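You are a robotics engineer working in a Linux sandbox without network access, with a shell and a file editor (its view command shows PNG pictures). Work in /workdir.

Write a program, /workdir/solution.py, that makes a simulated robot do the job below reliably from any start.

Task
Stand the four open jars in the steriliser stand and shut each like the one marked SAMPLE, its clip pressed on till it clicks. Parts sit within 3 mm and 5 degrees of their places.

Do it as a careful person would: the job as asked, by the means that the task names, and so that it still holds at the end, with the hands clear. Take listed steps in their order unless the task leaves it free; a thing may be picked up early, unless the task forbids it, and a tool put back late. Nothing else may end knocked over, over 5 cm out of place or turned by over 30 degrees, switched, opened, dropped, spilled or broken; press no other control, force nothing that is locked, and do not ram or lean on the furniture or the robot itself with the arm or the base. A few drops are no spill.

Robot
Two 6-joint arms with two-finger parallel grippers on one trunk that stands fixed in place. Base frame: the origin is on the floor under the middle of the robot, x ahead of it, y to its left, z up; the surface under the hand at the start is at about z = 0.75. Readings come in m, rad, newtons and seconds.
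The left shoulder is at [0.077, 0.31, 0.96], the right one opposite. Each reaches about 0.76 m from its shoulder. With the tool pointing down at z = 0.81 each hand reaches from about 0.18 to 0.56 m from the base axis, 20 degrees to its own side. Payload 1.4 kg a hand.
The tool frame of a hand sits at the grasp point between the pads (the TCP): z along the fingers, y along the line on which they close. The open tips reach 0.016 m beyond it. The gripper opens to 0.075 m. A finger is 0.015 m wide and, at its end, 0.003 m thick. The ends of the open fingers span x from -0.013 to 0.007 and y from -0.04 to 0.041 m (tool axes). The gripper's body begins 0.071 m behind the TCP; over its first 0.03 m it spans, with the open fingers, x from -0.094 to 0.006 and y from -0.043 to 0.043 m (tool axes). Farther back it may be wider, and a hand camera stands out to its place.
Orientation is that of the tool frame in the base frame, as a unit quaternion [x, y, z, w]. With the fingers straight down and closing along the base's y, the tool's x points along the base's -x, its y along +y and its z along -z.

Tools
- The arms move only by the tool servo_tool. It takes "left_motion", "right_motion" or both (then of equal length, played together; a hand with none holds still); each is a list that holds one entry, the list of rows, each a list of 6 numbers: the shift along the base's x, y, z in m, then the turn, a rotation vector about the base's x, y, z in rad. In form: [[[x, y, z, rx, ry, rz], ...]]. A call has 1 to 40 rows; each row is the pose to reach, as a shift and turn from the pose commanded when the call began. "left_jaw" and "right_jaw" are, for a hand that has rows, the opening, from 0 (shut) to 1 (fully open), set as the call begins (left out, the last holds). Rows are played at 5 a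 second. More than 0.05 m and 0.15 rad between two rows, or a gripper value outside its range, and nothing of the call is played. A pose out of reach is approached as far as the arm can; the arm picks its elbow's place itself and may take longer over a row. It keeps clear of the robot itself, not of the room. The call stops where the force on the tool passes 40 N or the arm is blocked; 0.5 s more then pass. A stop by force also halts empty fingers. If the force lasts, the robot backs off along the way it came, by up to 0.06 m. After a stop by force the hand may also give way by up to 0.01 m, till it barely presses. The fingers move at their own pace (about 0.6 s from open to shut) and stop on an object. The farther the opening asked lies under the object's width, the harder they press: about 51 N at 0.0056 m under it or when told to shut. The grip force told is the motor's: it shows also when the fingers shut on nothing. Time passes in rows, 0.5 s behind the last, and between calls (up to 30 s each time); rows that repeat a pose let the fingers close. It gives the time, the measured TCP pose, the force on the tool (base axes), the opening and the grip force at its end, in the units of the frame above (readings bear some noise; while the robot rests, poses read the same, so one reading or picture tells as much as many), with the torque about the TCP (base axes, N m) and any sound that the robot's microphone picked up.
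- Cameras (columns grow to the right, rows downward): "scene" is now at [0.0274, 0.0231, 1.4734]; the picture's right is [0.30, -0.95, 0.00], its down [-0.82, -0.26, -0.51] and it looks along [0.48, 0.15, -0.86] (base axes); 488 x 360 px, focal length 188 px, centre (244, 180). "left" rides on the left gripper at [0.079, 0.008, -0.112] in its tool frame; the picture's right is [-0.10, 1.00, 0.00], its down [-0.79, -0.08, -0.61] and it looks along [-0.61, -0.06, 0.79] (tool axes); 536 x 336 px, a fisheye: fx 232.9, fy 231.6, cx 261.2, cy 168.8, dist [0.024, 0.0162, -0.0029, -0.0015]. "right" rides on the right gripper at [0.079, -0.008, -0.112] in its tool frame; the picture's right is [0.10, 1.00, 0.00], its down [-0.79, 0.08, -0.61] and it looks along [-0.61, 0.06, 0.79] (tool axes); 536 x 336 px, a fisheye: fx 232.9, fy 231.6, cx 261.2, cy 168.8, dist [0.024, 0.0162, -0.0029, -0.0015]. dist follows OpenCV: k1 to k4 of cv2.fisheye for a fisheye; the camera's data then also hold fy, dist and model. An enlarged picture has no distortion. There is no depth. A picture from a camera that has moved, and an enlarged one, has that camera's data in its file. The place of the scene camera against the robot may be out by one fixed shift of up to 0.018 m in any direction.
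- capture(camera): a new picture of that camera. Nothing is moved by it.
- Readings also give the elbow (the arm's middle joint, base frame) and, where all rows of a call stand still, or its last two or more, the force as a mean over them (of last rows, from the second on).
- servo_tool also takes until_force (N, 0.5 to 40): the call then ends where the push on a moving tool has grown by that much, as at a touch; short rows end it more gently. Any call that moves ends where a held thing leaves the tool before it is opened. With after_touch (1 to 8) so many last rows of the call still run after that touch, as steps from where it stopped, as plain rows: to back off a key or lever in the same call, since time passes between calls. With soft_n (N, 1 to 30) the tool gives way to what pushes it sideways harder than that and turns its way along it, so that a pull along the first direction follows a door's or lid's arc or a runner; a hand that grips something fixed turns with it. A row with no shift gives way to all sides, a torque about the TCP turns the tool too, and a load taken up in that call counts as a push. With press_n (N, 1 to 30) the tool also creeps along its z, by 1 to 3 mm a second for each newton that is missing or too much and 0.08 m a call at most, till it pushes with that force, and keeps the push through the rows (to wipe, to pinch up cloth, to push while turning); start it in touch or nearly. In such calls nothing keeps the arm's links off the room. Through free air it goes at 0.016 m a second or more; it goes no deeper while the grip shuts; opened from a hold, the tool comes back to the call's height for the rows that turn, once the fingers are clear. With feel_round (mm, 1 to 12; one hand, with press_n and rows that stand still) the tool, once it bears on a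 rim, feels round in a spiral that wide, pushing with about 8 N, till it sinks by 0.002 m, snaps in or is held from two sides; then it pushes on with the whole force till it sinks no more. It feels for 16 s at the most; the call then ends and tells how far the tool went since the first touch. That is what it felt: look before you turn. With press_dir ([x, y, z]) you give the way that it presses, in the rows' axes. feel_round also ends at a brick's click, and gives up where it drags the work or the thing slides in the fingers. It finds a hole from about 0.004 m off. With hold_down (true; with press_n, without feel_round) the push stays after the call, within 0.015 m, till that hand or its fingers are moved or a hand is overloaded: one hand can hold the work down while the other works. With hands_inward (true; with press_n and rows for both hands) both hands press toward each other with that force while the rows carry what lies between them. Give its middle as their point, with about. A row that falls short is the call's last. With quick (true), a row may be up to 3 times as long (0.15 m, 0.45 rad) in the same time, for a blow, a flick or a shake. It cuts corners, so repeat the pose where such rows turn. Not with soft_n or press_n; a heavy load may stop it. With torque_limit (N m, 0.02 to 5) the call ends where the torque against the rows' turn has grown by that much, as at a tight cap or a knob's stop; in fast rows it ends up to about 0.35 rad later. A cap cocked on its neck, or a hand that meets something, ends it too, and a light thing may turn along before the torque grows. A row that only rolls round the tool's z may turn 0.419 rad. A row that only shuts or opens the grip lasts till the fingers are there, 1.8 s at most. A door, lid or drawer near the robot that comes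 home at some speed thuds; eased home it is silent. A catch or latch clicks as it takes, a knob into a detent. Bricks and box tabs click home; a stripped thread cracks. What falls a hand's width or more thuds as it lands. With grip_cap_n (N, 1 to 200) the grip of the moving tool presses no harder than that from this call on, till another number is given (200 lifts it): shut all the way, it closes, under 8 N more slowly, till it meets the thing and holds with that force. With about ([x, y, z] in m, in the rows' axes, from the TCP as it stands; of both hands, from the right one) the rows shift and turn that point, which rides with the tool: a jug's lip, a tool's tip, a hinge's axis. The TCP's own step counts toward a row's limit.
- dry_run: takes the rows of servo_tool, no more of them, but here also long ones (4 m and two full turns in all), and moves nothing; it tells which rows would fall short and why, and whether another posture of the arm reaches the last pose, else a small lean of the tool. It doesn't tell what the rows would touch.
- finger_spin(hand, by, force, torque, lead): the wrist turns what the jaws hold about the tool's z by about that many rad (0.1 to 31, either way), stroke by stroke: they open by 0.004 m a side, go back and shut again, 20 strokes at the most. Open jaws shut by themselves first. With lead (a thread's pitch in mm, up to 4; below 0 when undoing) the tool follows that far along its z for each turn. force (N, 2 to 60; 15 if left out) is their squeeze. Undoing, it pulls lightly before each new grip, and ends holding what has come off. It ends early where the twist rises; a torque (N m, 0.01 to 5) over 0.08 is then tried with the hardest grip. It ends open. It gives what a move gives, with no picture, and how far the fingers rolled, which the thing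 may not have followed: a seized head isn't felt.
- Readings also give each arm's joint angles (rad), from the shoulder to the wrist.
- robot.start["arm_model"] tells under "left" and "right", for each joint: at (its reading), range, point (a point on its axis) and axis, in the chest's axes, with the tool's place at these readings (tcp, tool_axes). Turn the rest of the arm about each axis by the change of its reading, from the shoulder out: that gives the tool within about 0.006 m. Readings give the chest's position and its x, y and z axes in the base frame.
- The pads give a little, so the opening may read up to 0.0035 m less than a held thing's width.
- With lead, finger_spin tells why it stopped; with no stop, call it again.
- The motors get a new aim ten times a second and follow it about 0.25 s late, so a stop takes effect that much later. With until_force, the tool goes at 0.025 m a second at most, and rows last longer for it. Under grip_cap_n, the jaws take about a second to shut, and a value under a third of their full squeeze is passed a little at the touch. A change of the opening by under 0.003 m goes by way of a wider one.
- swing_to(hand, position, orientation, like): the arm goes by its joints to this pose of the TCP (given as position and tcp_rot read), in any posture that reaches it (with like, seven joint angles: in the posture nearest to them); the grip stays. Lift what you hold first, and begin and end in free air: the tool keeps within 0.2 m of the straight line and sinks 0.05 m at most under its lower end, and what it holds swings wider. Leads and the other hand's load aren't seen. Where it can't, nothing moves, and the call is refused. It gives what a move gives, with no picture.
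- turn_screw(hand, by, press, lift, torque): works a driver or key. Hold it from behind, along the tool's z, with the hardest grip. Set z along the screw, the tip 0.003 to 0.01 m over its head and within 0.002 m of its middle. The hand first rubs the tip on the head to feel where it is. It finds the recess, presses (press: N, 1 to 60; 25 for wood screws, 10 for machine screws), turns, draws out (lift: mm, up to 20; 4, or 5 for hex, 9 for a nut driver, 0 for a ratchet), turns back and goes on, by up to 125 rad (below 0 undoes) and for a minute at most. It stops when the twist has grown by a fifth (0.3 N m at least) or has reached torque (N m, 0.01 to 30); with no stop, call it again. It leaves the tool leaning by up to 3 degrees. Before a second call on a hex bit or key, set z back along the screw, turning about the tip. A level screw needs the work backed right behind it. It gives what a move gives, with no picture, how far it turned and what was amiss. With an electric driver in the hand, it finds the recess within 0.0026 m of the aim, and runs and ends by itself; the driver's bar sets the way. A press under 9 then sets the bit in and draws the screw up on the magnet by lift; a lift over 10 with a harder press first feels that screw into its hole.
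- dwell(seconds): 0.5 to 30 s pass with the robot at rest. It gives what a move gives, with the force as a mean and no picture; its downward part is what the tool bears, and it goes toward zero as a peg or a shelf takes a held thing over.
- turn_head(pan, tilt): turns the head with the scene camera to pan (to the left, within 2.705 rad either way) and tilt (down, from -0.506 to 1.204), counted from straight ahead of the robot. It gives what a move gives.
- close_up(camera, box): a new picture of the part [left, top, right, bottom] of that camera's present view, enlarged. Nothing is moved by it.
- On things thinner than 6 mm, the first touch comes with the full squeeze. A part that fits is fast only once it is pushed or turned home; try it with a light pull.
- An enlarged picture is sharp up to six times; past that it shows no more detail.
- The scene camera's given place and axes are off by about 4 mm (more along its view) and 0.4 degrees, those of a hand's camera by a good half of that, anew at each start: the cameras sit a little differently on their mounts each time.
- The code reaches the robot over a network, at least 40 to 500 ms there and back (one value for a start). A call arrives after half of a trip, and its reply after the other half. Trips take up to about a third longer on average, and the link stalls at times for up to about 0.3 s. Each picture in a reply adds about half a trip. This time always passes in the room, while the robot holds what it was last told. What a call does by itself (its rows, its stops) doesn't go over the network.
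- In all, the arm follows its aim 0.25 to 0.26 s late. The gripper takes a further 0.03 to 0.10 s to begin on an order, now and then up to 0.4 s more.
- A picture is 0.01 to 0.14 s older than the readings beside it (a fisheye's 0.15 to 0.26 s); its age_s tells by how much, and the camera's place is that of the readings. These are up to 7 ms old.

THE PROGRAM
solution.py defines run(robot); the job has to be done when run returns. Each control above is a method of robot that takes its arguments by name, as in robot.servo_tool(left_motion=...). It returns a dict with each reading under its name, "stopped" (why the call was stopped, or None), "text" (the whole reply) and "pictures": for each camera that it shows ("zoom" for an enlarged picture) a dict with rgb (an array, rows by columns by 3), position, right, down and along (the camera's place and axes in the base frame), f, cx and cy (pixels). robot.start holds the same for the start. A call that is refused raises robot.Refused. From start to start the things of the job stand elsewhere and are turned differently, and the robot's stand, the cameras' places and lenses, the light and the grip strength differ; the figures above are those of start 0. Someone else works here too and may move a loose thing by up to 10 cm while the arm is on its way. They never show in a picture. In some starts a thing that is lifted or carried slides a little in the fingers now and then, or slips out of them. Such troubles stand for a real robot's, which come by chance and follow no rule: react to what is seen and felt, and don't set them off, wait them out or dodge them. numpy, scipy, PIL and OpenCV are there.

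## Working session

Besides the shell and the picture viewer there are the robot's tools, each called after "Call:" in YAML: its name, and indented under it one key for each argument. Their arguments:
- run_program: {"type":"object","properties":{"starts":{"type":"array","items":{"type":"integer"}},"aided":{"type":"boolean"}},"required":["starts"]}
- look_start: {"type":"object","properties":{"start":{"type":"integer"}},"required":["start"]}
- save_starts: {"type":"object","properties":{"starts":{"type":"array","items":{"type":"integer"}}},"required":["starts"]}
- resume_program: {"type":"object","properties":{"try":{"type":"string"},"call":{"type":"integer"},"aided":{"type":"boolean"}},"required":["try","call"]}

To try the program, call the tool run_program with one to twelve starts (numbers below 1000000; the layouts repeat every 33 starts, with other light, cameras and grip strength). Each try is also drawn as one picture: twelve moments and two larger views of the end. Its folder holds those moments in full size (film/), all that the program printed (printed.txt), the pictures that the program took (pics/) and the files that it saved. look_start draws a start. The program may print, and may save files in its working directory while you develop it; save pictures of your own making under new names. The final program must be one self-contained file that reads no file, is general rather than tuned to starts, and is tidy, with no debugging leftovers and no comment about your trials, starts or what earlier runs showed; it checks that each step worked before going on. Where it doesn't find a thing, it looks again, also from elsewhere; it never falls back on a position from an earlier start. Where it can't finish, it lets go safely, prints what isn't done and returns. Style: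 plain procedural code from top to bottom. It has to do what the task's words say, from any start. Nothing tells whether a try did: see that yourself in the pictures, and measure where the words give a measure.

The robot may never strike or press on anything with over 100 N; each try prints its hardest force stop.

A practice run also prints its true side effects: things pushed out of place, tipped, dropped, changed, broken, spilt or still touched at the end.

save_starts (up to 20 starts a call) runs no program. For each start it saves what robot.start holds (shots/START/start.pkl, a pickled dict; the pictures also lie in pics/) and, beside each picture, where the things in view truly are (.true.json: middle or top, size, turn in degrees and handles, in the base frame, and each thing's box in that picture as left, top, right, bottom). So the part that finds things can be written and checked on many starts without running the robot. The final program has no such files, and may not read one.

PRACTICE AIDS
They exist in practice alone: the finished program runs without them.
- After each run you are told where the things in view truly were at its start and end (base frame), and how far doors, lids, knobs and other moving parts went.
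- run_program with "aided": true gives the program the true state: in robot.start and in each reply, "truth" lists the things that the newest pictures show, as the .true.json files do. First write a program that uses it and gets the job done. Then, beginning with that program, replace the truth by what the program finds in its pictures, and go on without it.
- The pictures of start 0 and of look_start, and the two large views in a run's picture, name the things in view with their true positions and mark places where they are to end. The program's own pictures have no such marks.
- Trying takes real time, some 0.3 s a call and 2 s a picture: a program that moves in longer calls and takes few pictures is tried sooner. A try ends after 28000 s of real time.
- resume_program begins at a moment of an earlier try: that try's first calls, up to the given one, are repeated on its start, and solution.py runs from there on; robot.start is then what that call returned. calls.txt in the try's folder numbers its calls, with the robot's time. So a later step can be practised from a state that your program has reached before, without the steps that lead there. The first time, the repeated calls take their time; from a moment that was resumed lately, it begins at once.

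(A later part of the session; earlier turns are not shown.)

```bash
cd /workdir && sed -n 1,560p solution.py
```

```text
"""Stand four jars in the steriliser stand and shut each with a ring, a lid and a clip.

The scene camera finds the parts. Each arm is calibrated on the stand's grid of holes.
The hand cameras measure every part before it is gripped, in the fingers, and once it is put down.
Poses are 4 x 4 matrices in the base frame; lengths are in metres and angles in radians.
"""
from contextlib import suppress
from itertools import product

import cv2
import numpy as np
from scipy.optimize import least_squares
from scipy.spatial import cKDTree
from scipy.spatial.transform import Rotation

# ---------------------------------------------------------------- poses

DOWN = np.diag([-1.0, 1.0, -1.0, 1.0])


def shift(x=0.0, y=0.0, z=0.0):
    pose = np.eye(4)
    pose[:3, 3] = x, y, z
    return pose


def turn(axis, angle):
    i, j = {"x": (1, 2), "y": (2, 0), "z": (0, 1)}[axis]
    pose = np.eye(4)
    pose[i, i] = pose[j, j] = np.cos(angle)
    pose[j, i], pose[i, j] = np.sin(angle), -np.sin(angle)
    return pose


def about(frame, axis, angle):
    """The turn about an axis of this frame."""
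    return frame @ turn(axis, angle) @ np.linalg.inv(frame)


def as_pose(steps):
    """The poses of 6-vectors that hold a shift and a rotation vector."""
    steps = np.array(steps, float)
    poses = np.tile(np.eye(4), steps.shape[:-1] + (1, 1))
    poses[..., :3, :3] = Rotation.from_rotvec(steps[..., 3:]).as_matrix()
    poses[..., :3, 3] = steps[..., :3]
    return poses


def step_between(start, end):
    """The shift and rotation vector, in base axes, that lead from one pose to another."""
    rotation = Rotation.from_matrix(end[:3, :3] @ start[:3, :3].T)
    return np.r_[end[:3, 3] - start[:3, 3], rotation.as_rotvec()]


def moved(poses, points):
    """Points given in the frame of each pose, in the outer frame."""
    return np.asarray(points) @ np.swapaxes(poses[..., :3, :3], -1, -2) + poses[..., None, :3, 3]


def upright(pose):
    """The pose turned about its origin by the least angle that makes its z point up."""
    axis = np.cross(pose[:3, 2], [0, 0, 1])
    angle = np.arccos(np.clip(pose[2, 2], -1, 1))
    result = as_pose(np.r_[pose[:3, 3], axis * angle / (np.linalg.norm(axis) + 1e-12)])
    result[:3, :3] = result[:3, :3] @ pose[:3, :3]
    return result


# ---------------------------------------------------------------- arms

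UPPER_ARM, FOREARM, ELBOW_OFFSET, WRIST_LINK = 0.264, 0.245, 0.06, 0.074
WRIST_TO_TCP = shift(0.044, 0, 0.1663)
JOINT_LOW = np.array([-2.5, -1.5, 0.56, -1.5, -1.5, -2.03])
JOINT_HIGH = np.array([2.5, 2.0, 3.0, 1.5, 1.5, 2.03])
AZIMUTH, SHOULDER, ELBOW, PITCH = range(4)
# With an elbow straighter than this, friction reads as a great force when the hand moves out or in.
STRETCHED = 0.86
FULL_OPENING = 0.075
# Every joint ends a move turning the same way, so that its friction lag and backlash stay the same.
SENSE = np.array([1, 1, 1, -1, -1, 1])
RUN_UP = np.array([0.012, 0.02, 0.02, 0.025, 0.02, 0.02])
# How far the command turns back before a joint does, and how that and its lag grow with the hand's lever.
BAND = np.array([0.016, 0.017, 0.03, 0.04, 0.036, 0.029])
BAND_PER_LEVER = np.array([0, 0.105, 0, 0, 0, 0])
LAG_PER_LEVER = np.array([0, 0.042, 0, 0, 0, 0])
STIFFNESS = np.array([35.0, 55.0, 45.0, 8.0, 8.0, 8.0])
POSE_WEIGHTS = np.array([1, 1, 1, 0.05, 0.05, 0.03]) * 1000


def new_arms(start):
    arms = []
    for name, side in (("left", 1), ("right", -1)):
        arm = {"name": name, "side": side, "both": arms, "base": np.array([0.06, 0.3 * side, 0.96]),
               "origin": np.zeros(3), "offsets": np.zeros(6), "lens": start["pictures"][name],
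               "lag": np.array([0.008, 0.007, 0.013, -0.022, -0.019, 0.015]),
               "load": 0.0, "tip": np.eye(4), "clicked": False, "misses": []}
        take_readings(arm, start)
        arm["command"] = arm["goal"] = arm["joints"]
        arm["mount"] = np.linalg.inv(forward(arm, arm["joints"])) @ camera_of(arm["lens"])["pose"]
        arms.append(arm)
    return arms


def forward(arm, joints):
    """The tool pose as the robot reckons it from azimuth, shoulder, elbow, pitch, roll and spin."""
    azimuth, shoulder, elbow, pitch, roll, spin = joints
    return (shift(*arm["base"]) @ turn("z", azimuth) @ shift(x=0.02)
            @ turn("y", shoulder) @ shift(z=UPPER_ARM)
            @ turn("y", elbow - np.pi / 2) @ shift(FOREARM, 0, ELBOW_OFFSET)
            @ turn("y", pitch - np.pi / 2) @ shift(z=-WRIST_LINK)
            @ turn("x", roll) @ turn("z", spin) @ DOWN @ WRIST_TO_TCP)


def tool_pose(arm, joints=None):
    """Where the tool truly is, by the arm's calibration."""
    joints = arm["joints"] if joints is None else joints
    return shift(*arm["origin"]) @ forward(arm, joints + arm["offsets"])


def tip_pose(arm, joints=None):
    """Where the part in the fingers is, or the tool if they are empty."""
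    return tool_pose(arm, joints) @ arm["tip"]


def joints_for(arm, poses, straightest=0.3):
    """The inverse of tool_pose for a stack of poses; one that needs a straighter elbow is drawn in level."""
    wrists = poses @ np.linalg.inv(WRIST_TO_TCP) @ DOWN
    x, y, z = (wrists[:, :3, 3] - arm["base"] - arm["origin"]).T
    azimuth = np.arctan2(y, x)
    hands = Rotation.from_euler("z", -azimuth[:, None]) * Rotation.from_matrix(wrists[:, :3, :3])
    tilt, roll, spin = hands.as_euler("YXZ").T
    out, up = np.hypot(x, y) - 0.02 + WRIST_LINK * np.sin(tilt), z + WRIST_LINK * np.cos(tilt)
    forearm, crook = np.hypot(FOREARM, ELBOW_OFFSET), np.arctan2(ELBOW_OFFSET, FOREARM)
    farthest = UPPER_ARM**2 + forearm**2 + 2 * UPPER_ARM * forearm * np.cos(straightest - crook)
    out = np.minimum(out, np.sqrt(np.maximum(farthest - up**2, 0)))
    bend = np.arccos(np.clip((out**2 + up**2 - UPPER_ARM**2 - forearm**2) / (2 * UPPER_ARM * forearm), -1, 1))
    shoulder = np.arctan2(out, up) - np.arctan2(forearm * np.sin(bend), UPPER_ARM + forearm * np.cos(bend))
    elbow = bend + crook
    return np.c_[azimuth, shoulder, elbow, tilt - shoulder - elbow + np.pi, roll, spin] - arm["offsets"]


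def room_in_joints(joints):
    return np.minimum(joints - JOINT_LOW, JOINT_HIGH - joints).min(axis=-1)


def tool_jacobian(arm, joints):
    pose = forward(arm, joints)
    return np.array([step_between(pose, forward(arm, joints + step)) for step in np.eye(6) * 1e-5]).T / 1e-5


def take_readings(arm, reply):
    """Note the opening and the joints; the finer reading of the TCP refines the rounded angles."""
    name, side = arm["name"], arm["side"]
    angles = np.delete(reply[name + "_joint angles"], 2)
    joints = (angles - [0, 0, 0, 0, np.pi / 2, 0]) * [-side, 1, 1, 1, side, side]
    rest = reply[name + "_position"] - forward(arm, joints)[:3, 3]
    levers = tool_jacobian(arm, joints)[:3]
    arm["joints"] = joints + levers.T @ np.linalg.solve(levers @ levers.T + 0.005 * np.eye(3), rest)
    arm["opening"] = reply[name + "_gripper_width"]


def anchor(robot, arm, joints):
    """Command the arm outright to these joints nearby, so that later rows count from a known pose."""
    pose, side = forward(arm, joints), arm["side"]
    angles = np.insert(joints * [-side, 1, 1, 1, side, side] + [0, 0, 0, 0, np.pi / 2, 0], 2, 0)
    arm["command"] = joints
    with suppress(robot.Refused):
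        take_readings(arm, robot.swing_to(hand=arm["name"], position=pose[:3, 3].tolist(), like=angles.tolist(),
                                          orientation=Rotation.from_matrix(pose[:3, :3]).as_quat().tolist()))


def eased(arm, waypoints, softness):
    """Rows of joints through the waypoints. Speed builds up and dies down over so many rows,
    because the soft joints overshoot a sudden stop."""
    waypoints = np.concatenate([np.linspace(*pair, int(np.abs(pair[1] - pair[0]).max() / 0.1) + 1, endpoint=False)
                                for pair in zip(waypoints, waypoints[1:])] + [waypoints[-1:]])
    poses = [forward(arm, joints) for joints in waypoints]
    steps = np.array([step_between(*pair) for pair in zip(poses, poses[1:])])
    lengths = np.maximum(np.linalg.norm(steps[:, :3], axis=1) / 0.04, np.linalg.norm(steps[:, 3:], axis=1) / 0.12)
    marks = np.r_[0, np.cumsum(lengths + 1e-6)]
    speeds = np.convolve(np.ones(int(marks[-1]) + 1), np.hanning(softness + 2)[1:-1])
    times = np.cumsum(speeds) / speeds.sum() * marks[-1]
    return list(np.array([np.interp(times, marks, column) for column in waypoints.T]).T)


def play(robot, arm, rows, opening=None):
    """Command these rows of joints, and the opening if one is given; False if the arm doesn't get there.
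    A stop leaves both arms commanded to where they are."""
    options = {} if opening is None else {arm["name"] + "_jaw": float(np.clip(opening / FULL_OPENING, 0, 1))}
    for part in np.array_split(np.array(rows), (len(rows) + 39) // 40):
        start = forward(arm, arm["command"])
        options[arm["name"] + "_motion"] = [[step_between(start, forward(arm, row)).tolist() for row in part]]
        try:
            reply = robot.servo_tool(**options)
        except robot.Refused:
            return False
        arm["command"] = part[-1]
        take_readings(arm, reply)
        arm["clicked"] |= any(sound in reply["text"].partition("heard:")[2] for sound in ("click", "snap"))
        if reply["stopped"]:
            for each in arm["both"]:
                take_readings(each, reply)
                each["command"] = each["joints"]
            return False
        if np.abs(arm["command"] - arm["joints"]).max() > 0.13 and arm["load"] >= 0:
            anchor(robot, arm, arm["joints"])
            return False
    return True


def one_way_step(arm, joints, target, sense, least, still=(ELBOW,)):
    """The joint step nearest to the target in which each joint turns in its sense by at least so much.
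    Some stay still, above all the elbow, which moves in jerks."""
    turns, least = np.delete(np.diag(sense), still, axis=0), np.delete(least, still)

    def error(sizes):
        return np.r_[step_between(tip_pose(arm, joints + sizes @ turns), target) * POSE_WEIGHTS, sizes]

    return least_squares(error, least + 0.005, bounds=(least, np.inf), x_scale=0.01, ftol=1e-4).x @ turns


def aim_over(arm, target, height):
    """Make a target the arm's goal. Gives joints about this high over it, from which all reach it in their sense."""
    arm["goal"] = joints_for(arm, (target @ np.linalg.inv(arm["tip"]))[None])[0]
    return arm["goal"] + one_way_step(arm, arm["goal"], shift(z=height) @ target, -SENSE, RUN_UP)


def command_for(arm, joints, drive=1.0):
    """The command that leaves the joints here, with the load in hand. A joint's drive is 1 where it comes
    in its sense, -1 where it comes against it, and 0 where it is to stay slack."""
    levers = -tool_jacobian(arm, joints)[2]
    lag = arm["lag"] + levers * (LAG_PER_LEVER - arm["load"] / STIFFNESS)
    return joints + lag - SENSE * (BAND + np.abs(levers) * BAND_PER_LEVER) * (1 - drive) / 2


def leg(arm, command, path, softness):
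    """Rows that lead from a command along a path of joints, with each joint's friction taken up."""
    drives = np.tanh(np.diff(path, axis=0) * SENSE / 0.004)
    commands = np.array([command_for(arm, *pair) for pair in zip(path, np.r_[drives[:1], drives])])
    commands[0] = command + 0.7 * (commands[0] - command)
    return eased(arm, [command, commands[0]], 1) + eased(arm, commands, softness)


def legs_between(arm, start, end):
    """Rows from one place to another; at full stretch, the joint that lifts the hand turns before the other."""
    change = (end - start)[[SHOULDER, ELBOW]]
    if min(start[ELBOW], end[ELBOW]) > STRETCHED - 0.06 or change.prod() > 0:
        return leg(arm, arm["command"], [start, end], 7)
    corner = start.copy()
    corner[[SHOULDER, ELBOW]] += np.minimum(change, 0)
    corner[PITCH] = min(corner[PITCH] - change.min(), JOINT_HIGH[PITCH])
    rows = leg(arm, arm["command"], [start, corner], 6)
    return rows + leg(arm, rows[-1], [corner, end], 7)


def arrive(robot, arm, joints):
    """Go to these joints with a short run-up, and learn how far they lag."""
    behind = joints - SENSE * RUN_UP
    rows = legs_between(arm, arm["joints"], behind)
    if not play(robot, arm, rows + leg(arm, rows[-1], [behind, joints], 6)):
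        return False
    arm["lag"] = arm["lag"] + np.clip(arm["command"] - command_for(arm, arm["joints"]), -0.02, 0.02) * 0.4
    return True


def creep(robot, arm, target, aside, above, tries=6):
    """Come down on the target from a hover and nudge the tip till it is no farther aside of it or above it
    than this, or till it has gone astray. Gives the way that is left, which is endless if something stops it."""
    extra = np.zeros(6)
    for attempt in range(tries):
        miss = step_between(tip_pose(arm), target)[:3]
        far, low, wide = miss[2] < -0.02, -miss[2] < above, np.linalg.norm(miss[:2])
        if low and wide < aside or miss[2] > 0.003 or attempt and wide > 0.006:
            break
        aim = shift(z=0.009 if far else -miss[2] if low else above / 3) @ target
        step = one_way_step(arm, arm["joints"], aim, SENSE, np.zeros(6), [SHOULDER, ELBOW] if low else [ELBOW])
        driven = np.abs(step) > 0.001
        if not driven.any():
            break
        drive = np.where(driven, 1, np.insert(np.full(5, 0.4), ELBOW, 0))
        command = command_for(arm, arm["joints"] + step, drive) + extra * driven
        played = play(robot, arm, eased(arm, [arm["command"], command], 9 if far else 6))
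        if not played or miss[2] < -0.009 and step_between(tip_pose(arm), target)[2] < 0.7 * miss[2]:
            return np.full(3, np.inf)
        extra[driven] = np.clip(command - command_for(arm, arm["joints"]), -0.02, 0.02)[driven]
    return step_between(tip_pose(arm), target)[:3]


def rise(robot, arm, height):
    """Go straight up."""
    step = one_way_step(arm, arm["joints"], shift(z=height) @ tip_pose(arm), -SENSE, np.zeros(6))
    play(robot, arm, leg(arm, arm["command"], [arm["joints"], arm["joints"] + step], 6))


def press(robot, arm, force):
    """Bear down with this force, by the spring of the joints."""
    arm["load"] = -force
    play(robot, arm, eased(arm, [arm["command"], command_for(arm, arm["joints"])], 3))


def sweep(robot, arm, way):
    """Take the fingertips along this way by the azimuth, the shoulder and the pitch alone."""
    turning, path = [AZIMUTH, SHOULDER, PITCH], [arm["joints"]]
    for _ in range(6):
        jacobian = tool_jacobian(arm, path[-1])[:, turning]
        levers = jacobian[:3] + np.cross(jacobian[3:].T, forward(arm, path[-1])[:3, 2] * 0.016).T
        path.append(path[-1] + np.linalg.solve(levers, way / 6) @ np.eye(6)[turning])
    play(robot, arm, leg(arm, arm["command"], np.array(path), 14))


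def relax(robot, arm):
    """Take all strain off the joints, so that the hand doesn't spring when it lets go."""
    arm["load"] = 0.0
    play(robot, arm, eased(arm, [arm["command"], command_for(arm, arm["joints"], 0)], 4))


def set_jaws(robot, arm, opening):
    """Open or shut the fingers where they are; False if they are stopped."""
    return play(robot, arm, [arm["command"]] * 5, opening)


# ---------------------------------------------------------------- pictures

def camera_of(picture, pose=None):
    """A picture as a pinhole camera, at the given pose or else at the one that came with it."""
    if pose is None:
        pose = shift(*picture["position"])
        axes = np.array([picture["right"], picture["down"], picture["along"]]).T
        pose[:3, :3] = Rotation.from_matrix(axes).as_matrix()
    return {"pose": pose, "f": picture["f"], "centre": np.array([picture["cx"], picture["cy"]]),
            "rgb": picture["rgb"]}


def project(camera, points):
    local = (points - camera["pose"][:3, 3]) @ camera["pose"][:3, :3]
    return local[..., :2] / np.maximum(local[..., 2:], 1e-3) * camera["f"] + camera["centre"]


def on_level(camera, pixels, height):
    """The points at this height that the pixels show."""
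    rays = np.c_[(pixels - camera["centre"]) / camera["f"], np.ones(len(pixels))] @ camera["pose"][:3, :3].T
    return camera["pose"][:3, 3] + rays * (height - camera["pose"][2, 3]) / rays[:, 2:]


def sample(image, pixels):
    pixels = (pixels - 0.5).astype(np.float32)
    return cv2.remap(image, pixels[..., 0], pixels[..., 1], cv2.INTER_LINEAR, borderMode=cv2.BORDER_REPLICATE)


def level_grid(xs, ys, height):
    return np.stack(np.broadcast_arrays(xs[:, None], ys[None, :], height), axis=-1)


def close_up(robot, name, lens, pose, middle, half):
    size = np.array(lens["rgb"].shape[1::-1])
    middle = np.clip(middle, half, size - half)
    box = np.r_[middle - half, middle + half].tolist()
    return camera_of(robot.close_up(camera=name, box=box)["pictures"]["zoom"], pose)


def scene_view(robot, scene, point, focal):
    """An enlarged scene picture round a point, with this focal length."""
    half = np.array(scene["rgb"].shape[1::-1]) / 2 * scene["f"] / focal
    return close_up(robot, "scene", scene, scene["pose"], project(scene, np.asarray(point)), half)


def hand_view(robot, arm, point, radius):
    """An enlarged hand picture that shows this much round a point, taken once the arm has come to rest."""
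    play(robot, arm, [arm["command"]])
    pose, lens = tool_pose(arm) @ arm["mount"], arm["lens"]
    local = (point - pose[:3, 3]) @ pose[:3, :3]
    aside = np.linalg.norm(local[:2]) + 1e-9
    middle = local[:2] / aside * np.arctan2(aside, local[2]) * lens["f"] + [lens["cx"], lens["cy"]]
    half = np.clip(np.arctan2(radius, np.linalg.norm(local)) * lens["f"], 45, 120)
    return close_up(robot, arm["name"], lens, pose, middle, np.array([half, half]))


# ---------------------------------------------------------------- shapes and their edges

def unit(vectors):
    return vectors / np.maximum(np.linalg.norm(vectors, axis=-1, keepdims=True), 1e-12)


def edge(start, end, normals, seen, hidden):
    """Points along an edge, each with its direction, the normals of the two faces that meet there,
    and its weight when neither, one or both of these faces are turned to the camera."""
    count = max(1, round(np.linalg.norm(end - start) / 0.003))
    return [np.r_[start + (end - start) * (k + 0.5) / count, unit(end - start), *normals, hidden, 1, seen]
            for k in range(count)]


def turned_shape(profile, hidden=0.0, at=(0, 0), facets=48):
    """The edges of a solid of revolution; its profile runs anticlockwise in (radius, height), in mm."""
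    profile = np.array(profile) / 1000
    normals = unit(np.roll(profile, -1, axis=0) - profile)[:, ::-1] * [1, -1]
    step, rows = 2 * np.pi / facets, []

    def around(vector, angle):
        return np.array([vector[0] * np.cos(angle), vector[0] * np.sin(angle), vector[1]])

    for k, corner in enumerate(profile):
        following = profile[(k + 1) % len(profile)]
        for angle in np.arange(facets) * step:
            if corner[0] > 0:
                rows.append(np.r_[around(corner, angle), around((1, 0), angle + np.pi / 2),
                                  around(normals[k - 1], angle), around(normals[k], angle), hidden, 1, 1])
            if corner[0] > 0 and abs(normals[k][0]) > 0.5:
                rows += edge(around(corner, angle), around(following, angle),
                             [around(normals[k], angle + way * step / 2) for way in (-1, 1)], 0, 0)
    return np.array(rows) + np.r_[at, np.zeros(13)]


def bar_shape(profile, width):
    """The edges of a bar along x; its profile runs anticlockwise in (y, z), in mm."""
    profile = np.c_[np.zeros(len(profile)), profile] / 1000
    normals = np.cross(unit(np.roll(profile, -1, axis=0) - profile), [1, 0, 0])
    half, rows = np.array([width / 2000, 0, 0]), []
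    for k, corner in enumerate(profile):
        rows += edge(corner - half, corner + half, [normals[k - 1], normals[k]], 1, 0)
        for end in (half, -half):
            rows += edge(corner + end, profile[(k + 1) % len(profile)] + end, [normals[k], unit(end)], 1, 0)
    return np.array(rows)


def raised(shape, height):
    return shape + np.r_[0, 0, height, np.zeros(12)]


def mirrored(half):
    return half + [(-y, z) for y, z in half[::-1]]


def outline_shape(corners):
    """The edges along a chain of corners, in mm, that show from every side."""
    corners = np.array(corners) / 1000
    return np.array([row for pair in zip(corners, corners[1:]) for row in edge(*pair, np.zeros((2, 3)), 1, 1)])


# Each part has its origin in the middle of its underside. A ring's tab points along x, a clip spans along y.
SHAPES = {
    "jar": np.r_[turned_shape([(0, 4), (24.5, 4), (24.5, 56), (18.3, 62), (18.3, 66.5), (0, 66.5)]),
                 turned_shape([(0, 0), (25, 0), (27, 2), (27, 58.5), (29, 58.5), (29, 64.5), (21.5, 64.5),
                               (21.5, 72.5), (20, 74), (18.5, 74), (0, 66)])],
    "ring": np.r_[turned_shape([(22.5, 0), (29, 0), (29, 3), (22.5, 3)]),
                  outline_shape([(29, -4.5, 3), (37, -4.5, 3), (37, 4.5, 3), (29, 4.5, 3)])],
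    "lid": np.r_[turned_shape([(0, 0), (29, 0), (29, 13), (27, 15), (0, 15)]),
                 turned_shape([(0, 0), (23.7, 0), (22.5, 9), (0, 9)])],
    "clip": np.r_[bar_shape(mirrored([(30, 28.7), (29.9, 4.7), (33.7, 0), (34.8, 1), (31.5, 5.3), (31.7, 30)]), 16),
                  bar_shape(mirrored([(8.7, 30.2), (8.7, 41.3)]), 15.2)],
    "cup": turned_shape([(31, 0), (33.5, 0), (33.5, 22), (31, 22)]),
}
# The parts of a shut jar in their order, with the height of each over the jar's underside.
SEATS = {"jar": 0.0, "ring": 0.0645, "lid": 0.0675, "clip": 0.0537}
SHAPES["sample"] = np.concatenate([raised(SHAPES[kind], seat) for kind, seat in SEATS.items()])


def visible_edges(camera, shape, pose, cover):
    """The edge points of a shape that the picture should show: places, pixels, normals and weights."""
    sight = moved(np.linalg.inv(pose), [camera["pose"][:3, 3]]) - shape[:, :3]
    facing = ((shape[:, 6:9] * sight).sum(1) > 0).astype(int) + ((shape[:, 9:12] * sight).sum(1) > 0)
    weights = shape[np.arange(len(shape)), 12 + facing]
    points = moved(pose, shape[:, :3])
    pixels = project(camera, points)
    along = project(camera, moved(pose, shape[:, :3] + shape[:, 3:6] * 1e-4)) - pixels
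    shown = (weights > 0) & (pixels > 2).all(1) & (pixels < np.array(cover.shape[::-1]) - 2).all(1)
    shown[shown] = ~cover[tuple(pixels[shown, ::-1].astype(int).T)]
    return points[shown], pixels[shown], unit(along[shown, ::-1] * [1, -1]), weights[shown]


def edges_across(camera, pixels, normals, reach):
    """The strength and exact offset of the picture's edges on a line across each edge point."""
    if "log" not in camera:
        camera["log"] = cv2.GaussianBlur(np.log(camera["rgb"].astype(np.float32) + 25), (0, 0), 0.7)
    offsets = np.arange(-reach - 2, reach + 3)
    lines = pixels[:, None] + normals[:, None] * offsets[:, None]
    aside = normals[:, None, ::-1] * [1, -1]
    colours = np.mean([sample(camera["log"], lines + aside * k) for k in (-2.4, -1.2, 0, 1.2, 2.4)], axis=0)
    slope = np.linalg.norm(colours[:, 2:] - colours[:, :-2], axis=-1)
    before, here, after = slope[:, :-2], slope[:, 1:-1], slope[:, 2:]
    peak = (here > before) & (here >= after)
    exact = offsets[2:-2] + peak * 0.5 * (after - before) / np.maximum(2 * here - before - after, 1e-6)
    return peak * here**2 / (here**2 + 0.08**2), exact


def edge_support(camera, shape, pose, cover, slack=1.2):
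    """The share of a shape's edges that the picture confirms at this pose."""
    _, pixels, normals, weights = visible_edges(camera, shape, pose, cover)
    if len(pixels) < 12:
        return 0.0
    strength, exact = edges_across(camera, pixels, normals, int(3 * slack))
    return np.average((strength * np.exp(-0.5 * (exact / slack)**2)).max(1), weights=weights)


def align(camera, shape, guess, frame, spread, cover, centre, scatter, count):
    """Pull the edges of a shape onto those of the picture from many starting points round a centre.
    Poses count in units of the spread, from the guess, in the frame's axes. Gives the best few."""
    def pose_at(values):
        return frame @ as_pose(values * spread) @ np.linalg.inv(frame) @ guess

    points, pixels, normals, weights = visible_edges(camera, shape, pose_at(centre), cover)
    if len(pixels) < 12:
        return []
    nudges = pose_at(centre + np.eye(6) * 1e-3) @ np.linalg.inv(pose_at(centre))
    slopes = ((project(camera, moved(nudges, points)) - pixels) * normals).sum(-1).T * 1e3
    reach = int(np.clip(2.5 * scatter * np.linalg.norm(slopes, axis=1).max(), 6, 60))
    strength, exact = edges_across(camera, pixels, normals, reach)
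    strongest = np.argsort(-strength, axis=1)[:, :max(4, reach // 2)]
    strength, exact = (np.take_along_axis(table, strongest, 1) for table in (strength, exact))
    gaps = exact[:, None, :] - np.arange(-reach, reach + 1)[:, None]
    squares = (slopes[:, :, None] * slopes[:, None, :]).reshape(-1, 36)
    steps = np.random.default_rng(0).normal(0, scatter, (count, 6))
    steps[0], rows = 0, np.arange(len(pixels))
    for slack in (5, 3, 2, 1.2) if count > 1 else (2, 1.2):
        pull = strength[:, None, :] * np.exp(-0.5 * (gaps / slack)**2)
        match, nearest = pull.max(2), np.take_along_axis(exact, pull.argmax(2), 1)
        for _ in range(4):
            columns = np.clip(np.rint(steps @ slopes.T) + reach, 0, 2 * reach).astype(int)
            trust = match[rows, columns] * weights * 0.15 / slack**2
            steps = np.linalg.solve((trust @ squares).reshape(-1, 6, 6) + np.eye(6),
                                    ((trust * nearest[rows, columns]) @ slopes - centre)[..., None])[..., 0]
    merit = match[rows, columns] @ weights / weights.sum() - 0.005 * ((centre + steps)**2).sum(1)
    best = []
    for step in steps[np.argsort(-merit)]:
        if len(best) < 4 and all(np.abs(slopes @ (step - other)).mean() > 1.5 for other in best):
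            best.append(step)
    return [(centre + step, pose_at(centre + step)) for step in best]


def fit_shape(camera, shape, guess, frame, spread, cover=None):
    """The pose near the guess at which a shape's edges match the picture best, and how well they do.
    The spread tells how far the guess may be off, as a shift and a turn in the frame's axes."""
    cover = np.zeros(camera["rgb"].shape[:2], bool) if cover is None else cover
    problem = (camera, shape, guess, frame, np.array(spread), cover)
    results = [(-1.0, guess, 0.0)]
    for values, pose in align(*problem, np.zeros(6), 1.0, 120):
        for scatter, count in ((0.25, 20), (0.0, 1)):
            values, pose = (align(*problem, values, scatter, count) or [(values, pose)])[0]
        support = edge_support(camera, shape, pose, cover)
        results.append((support - 0.005 * values @ values, pose, support))
    return max(results, key=lambda result: result[0])[1:]


# ---------------------------------------------------------------- free space

TABLE, BOARD, PLATE = 0.75, 0.762, 0.765
CELL, CLEARANCE = 0.002, 0.035
MAP_X, MAP_Y = np.arange(0.0, 0.9, CELL), np.arange(-0.7, 0.8, CELL)
# Sections of a finger in the tool frame: z, x of its back, and its thickness.
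FINGER = np.array([(0.015, -0.006, 0.003), (0.0, -0.018, 0.007), (-0.02, -0.037, 0.012),
                   (-0.04, -0.06, 0.022), (-0.056, -0.096, 0.03)])
FINGER_FRONT = 0.006


def finger_points(opening, side):
    levels = np.r_[FINGER[0, 0], 0.008, np.arange(0, -0.057, -0.014)]
    backs, thicknesses = (np.interp(-levels, -FINGER[:, 0], FINGER[:, k]) for k in (1, 2))
    return np.array([(x, side * (opening / 2 + y), z) for z, back, thickness in zip(levels, backs, thicknesses)
                     for x in np.linspace(back, FINGER_FRONT, 3) for y in (0, thickness)])
```

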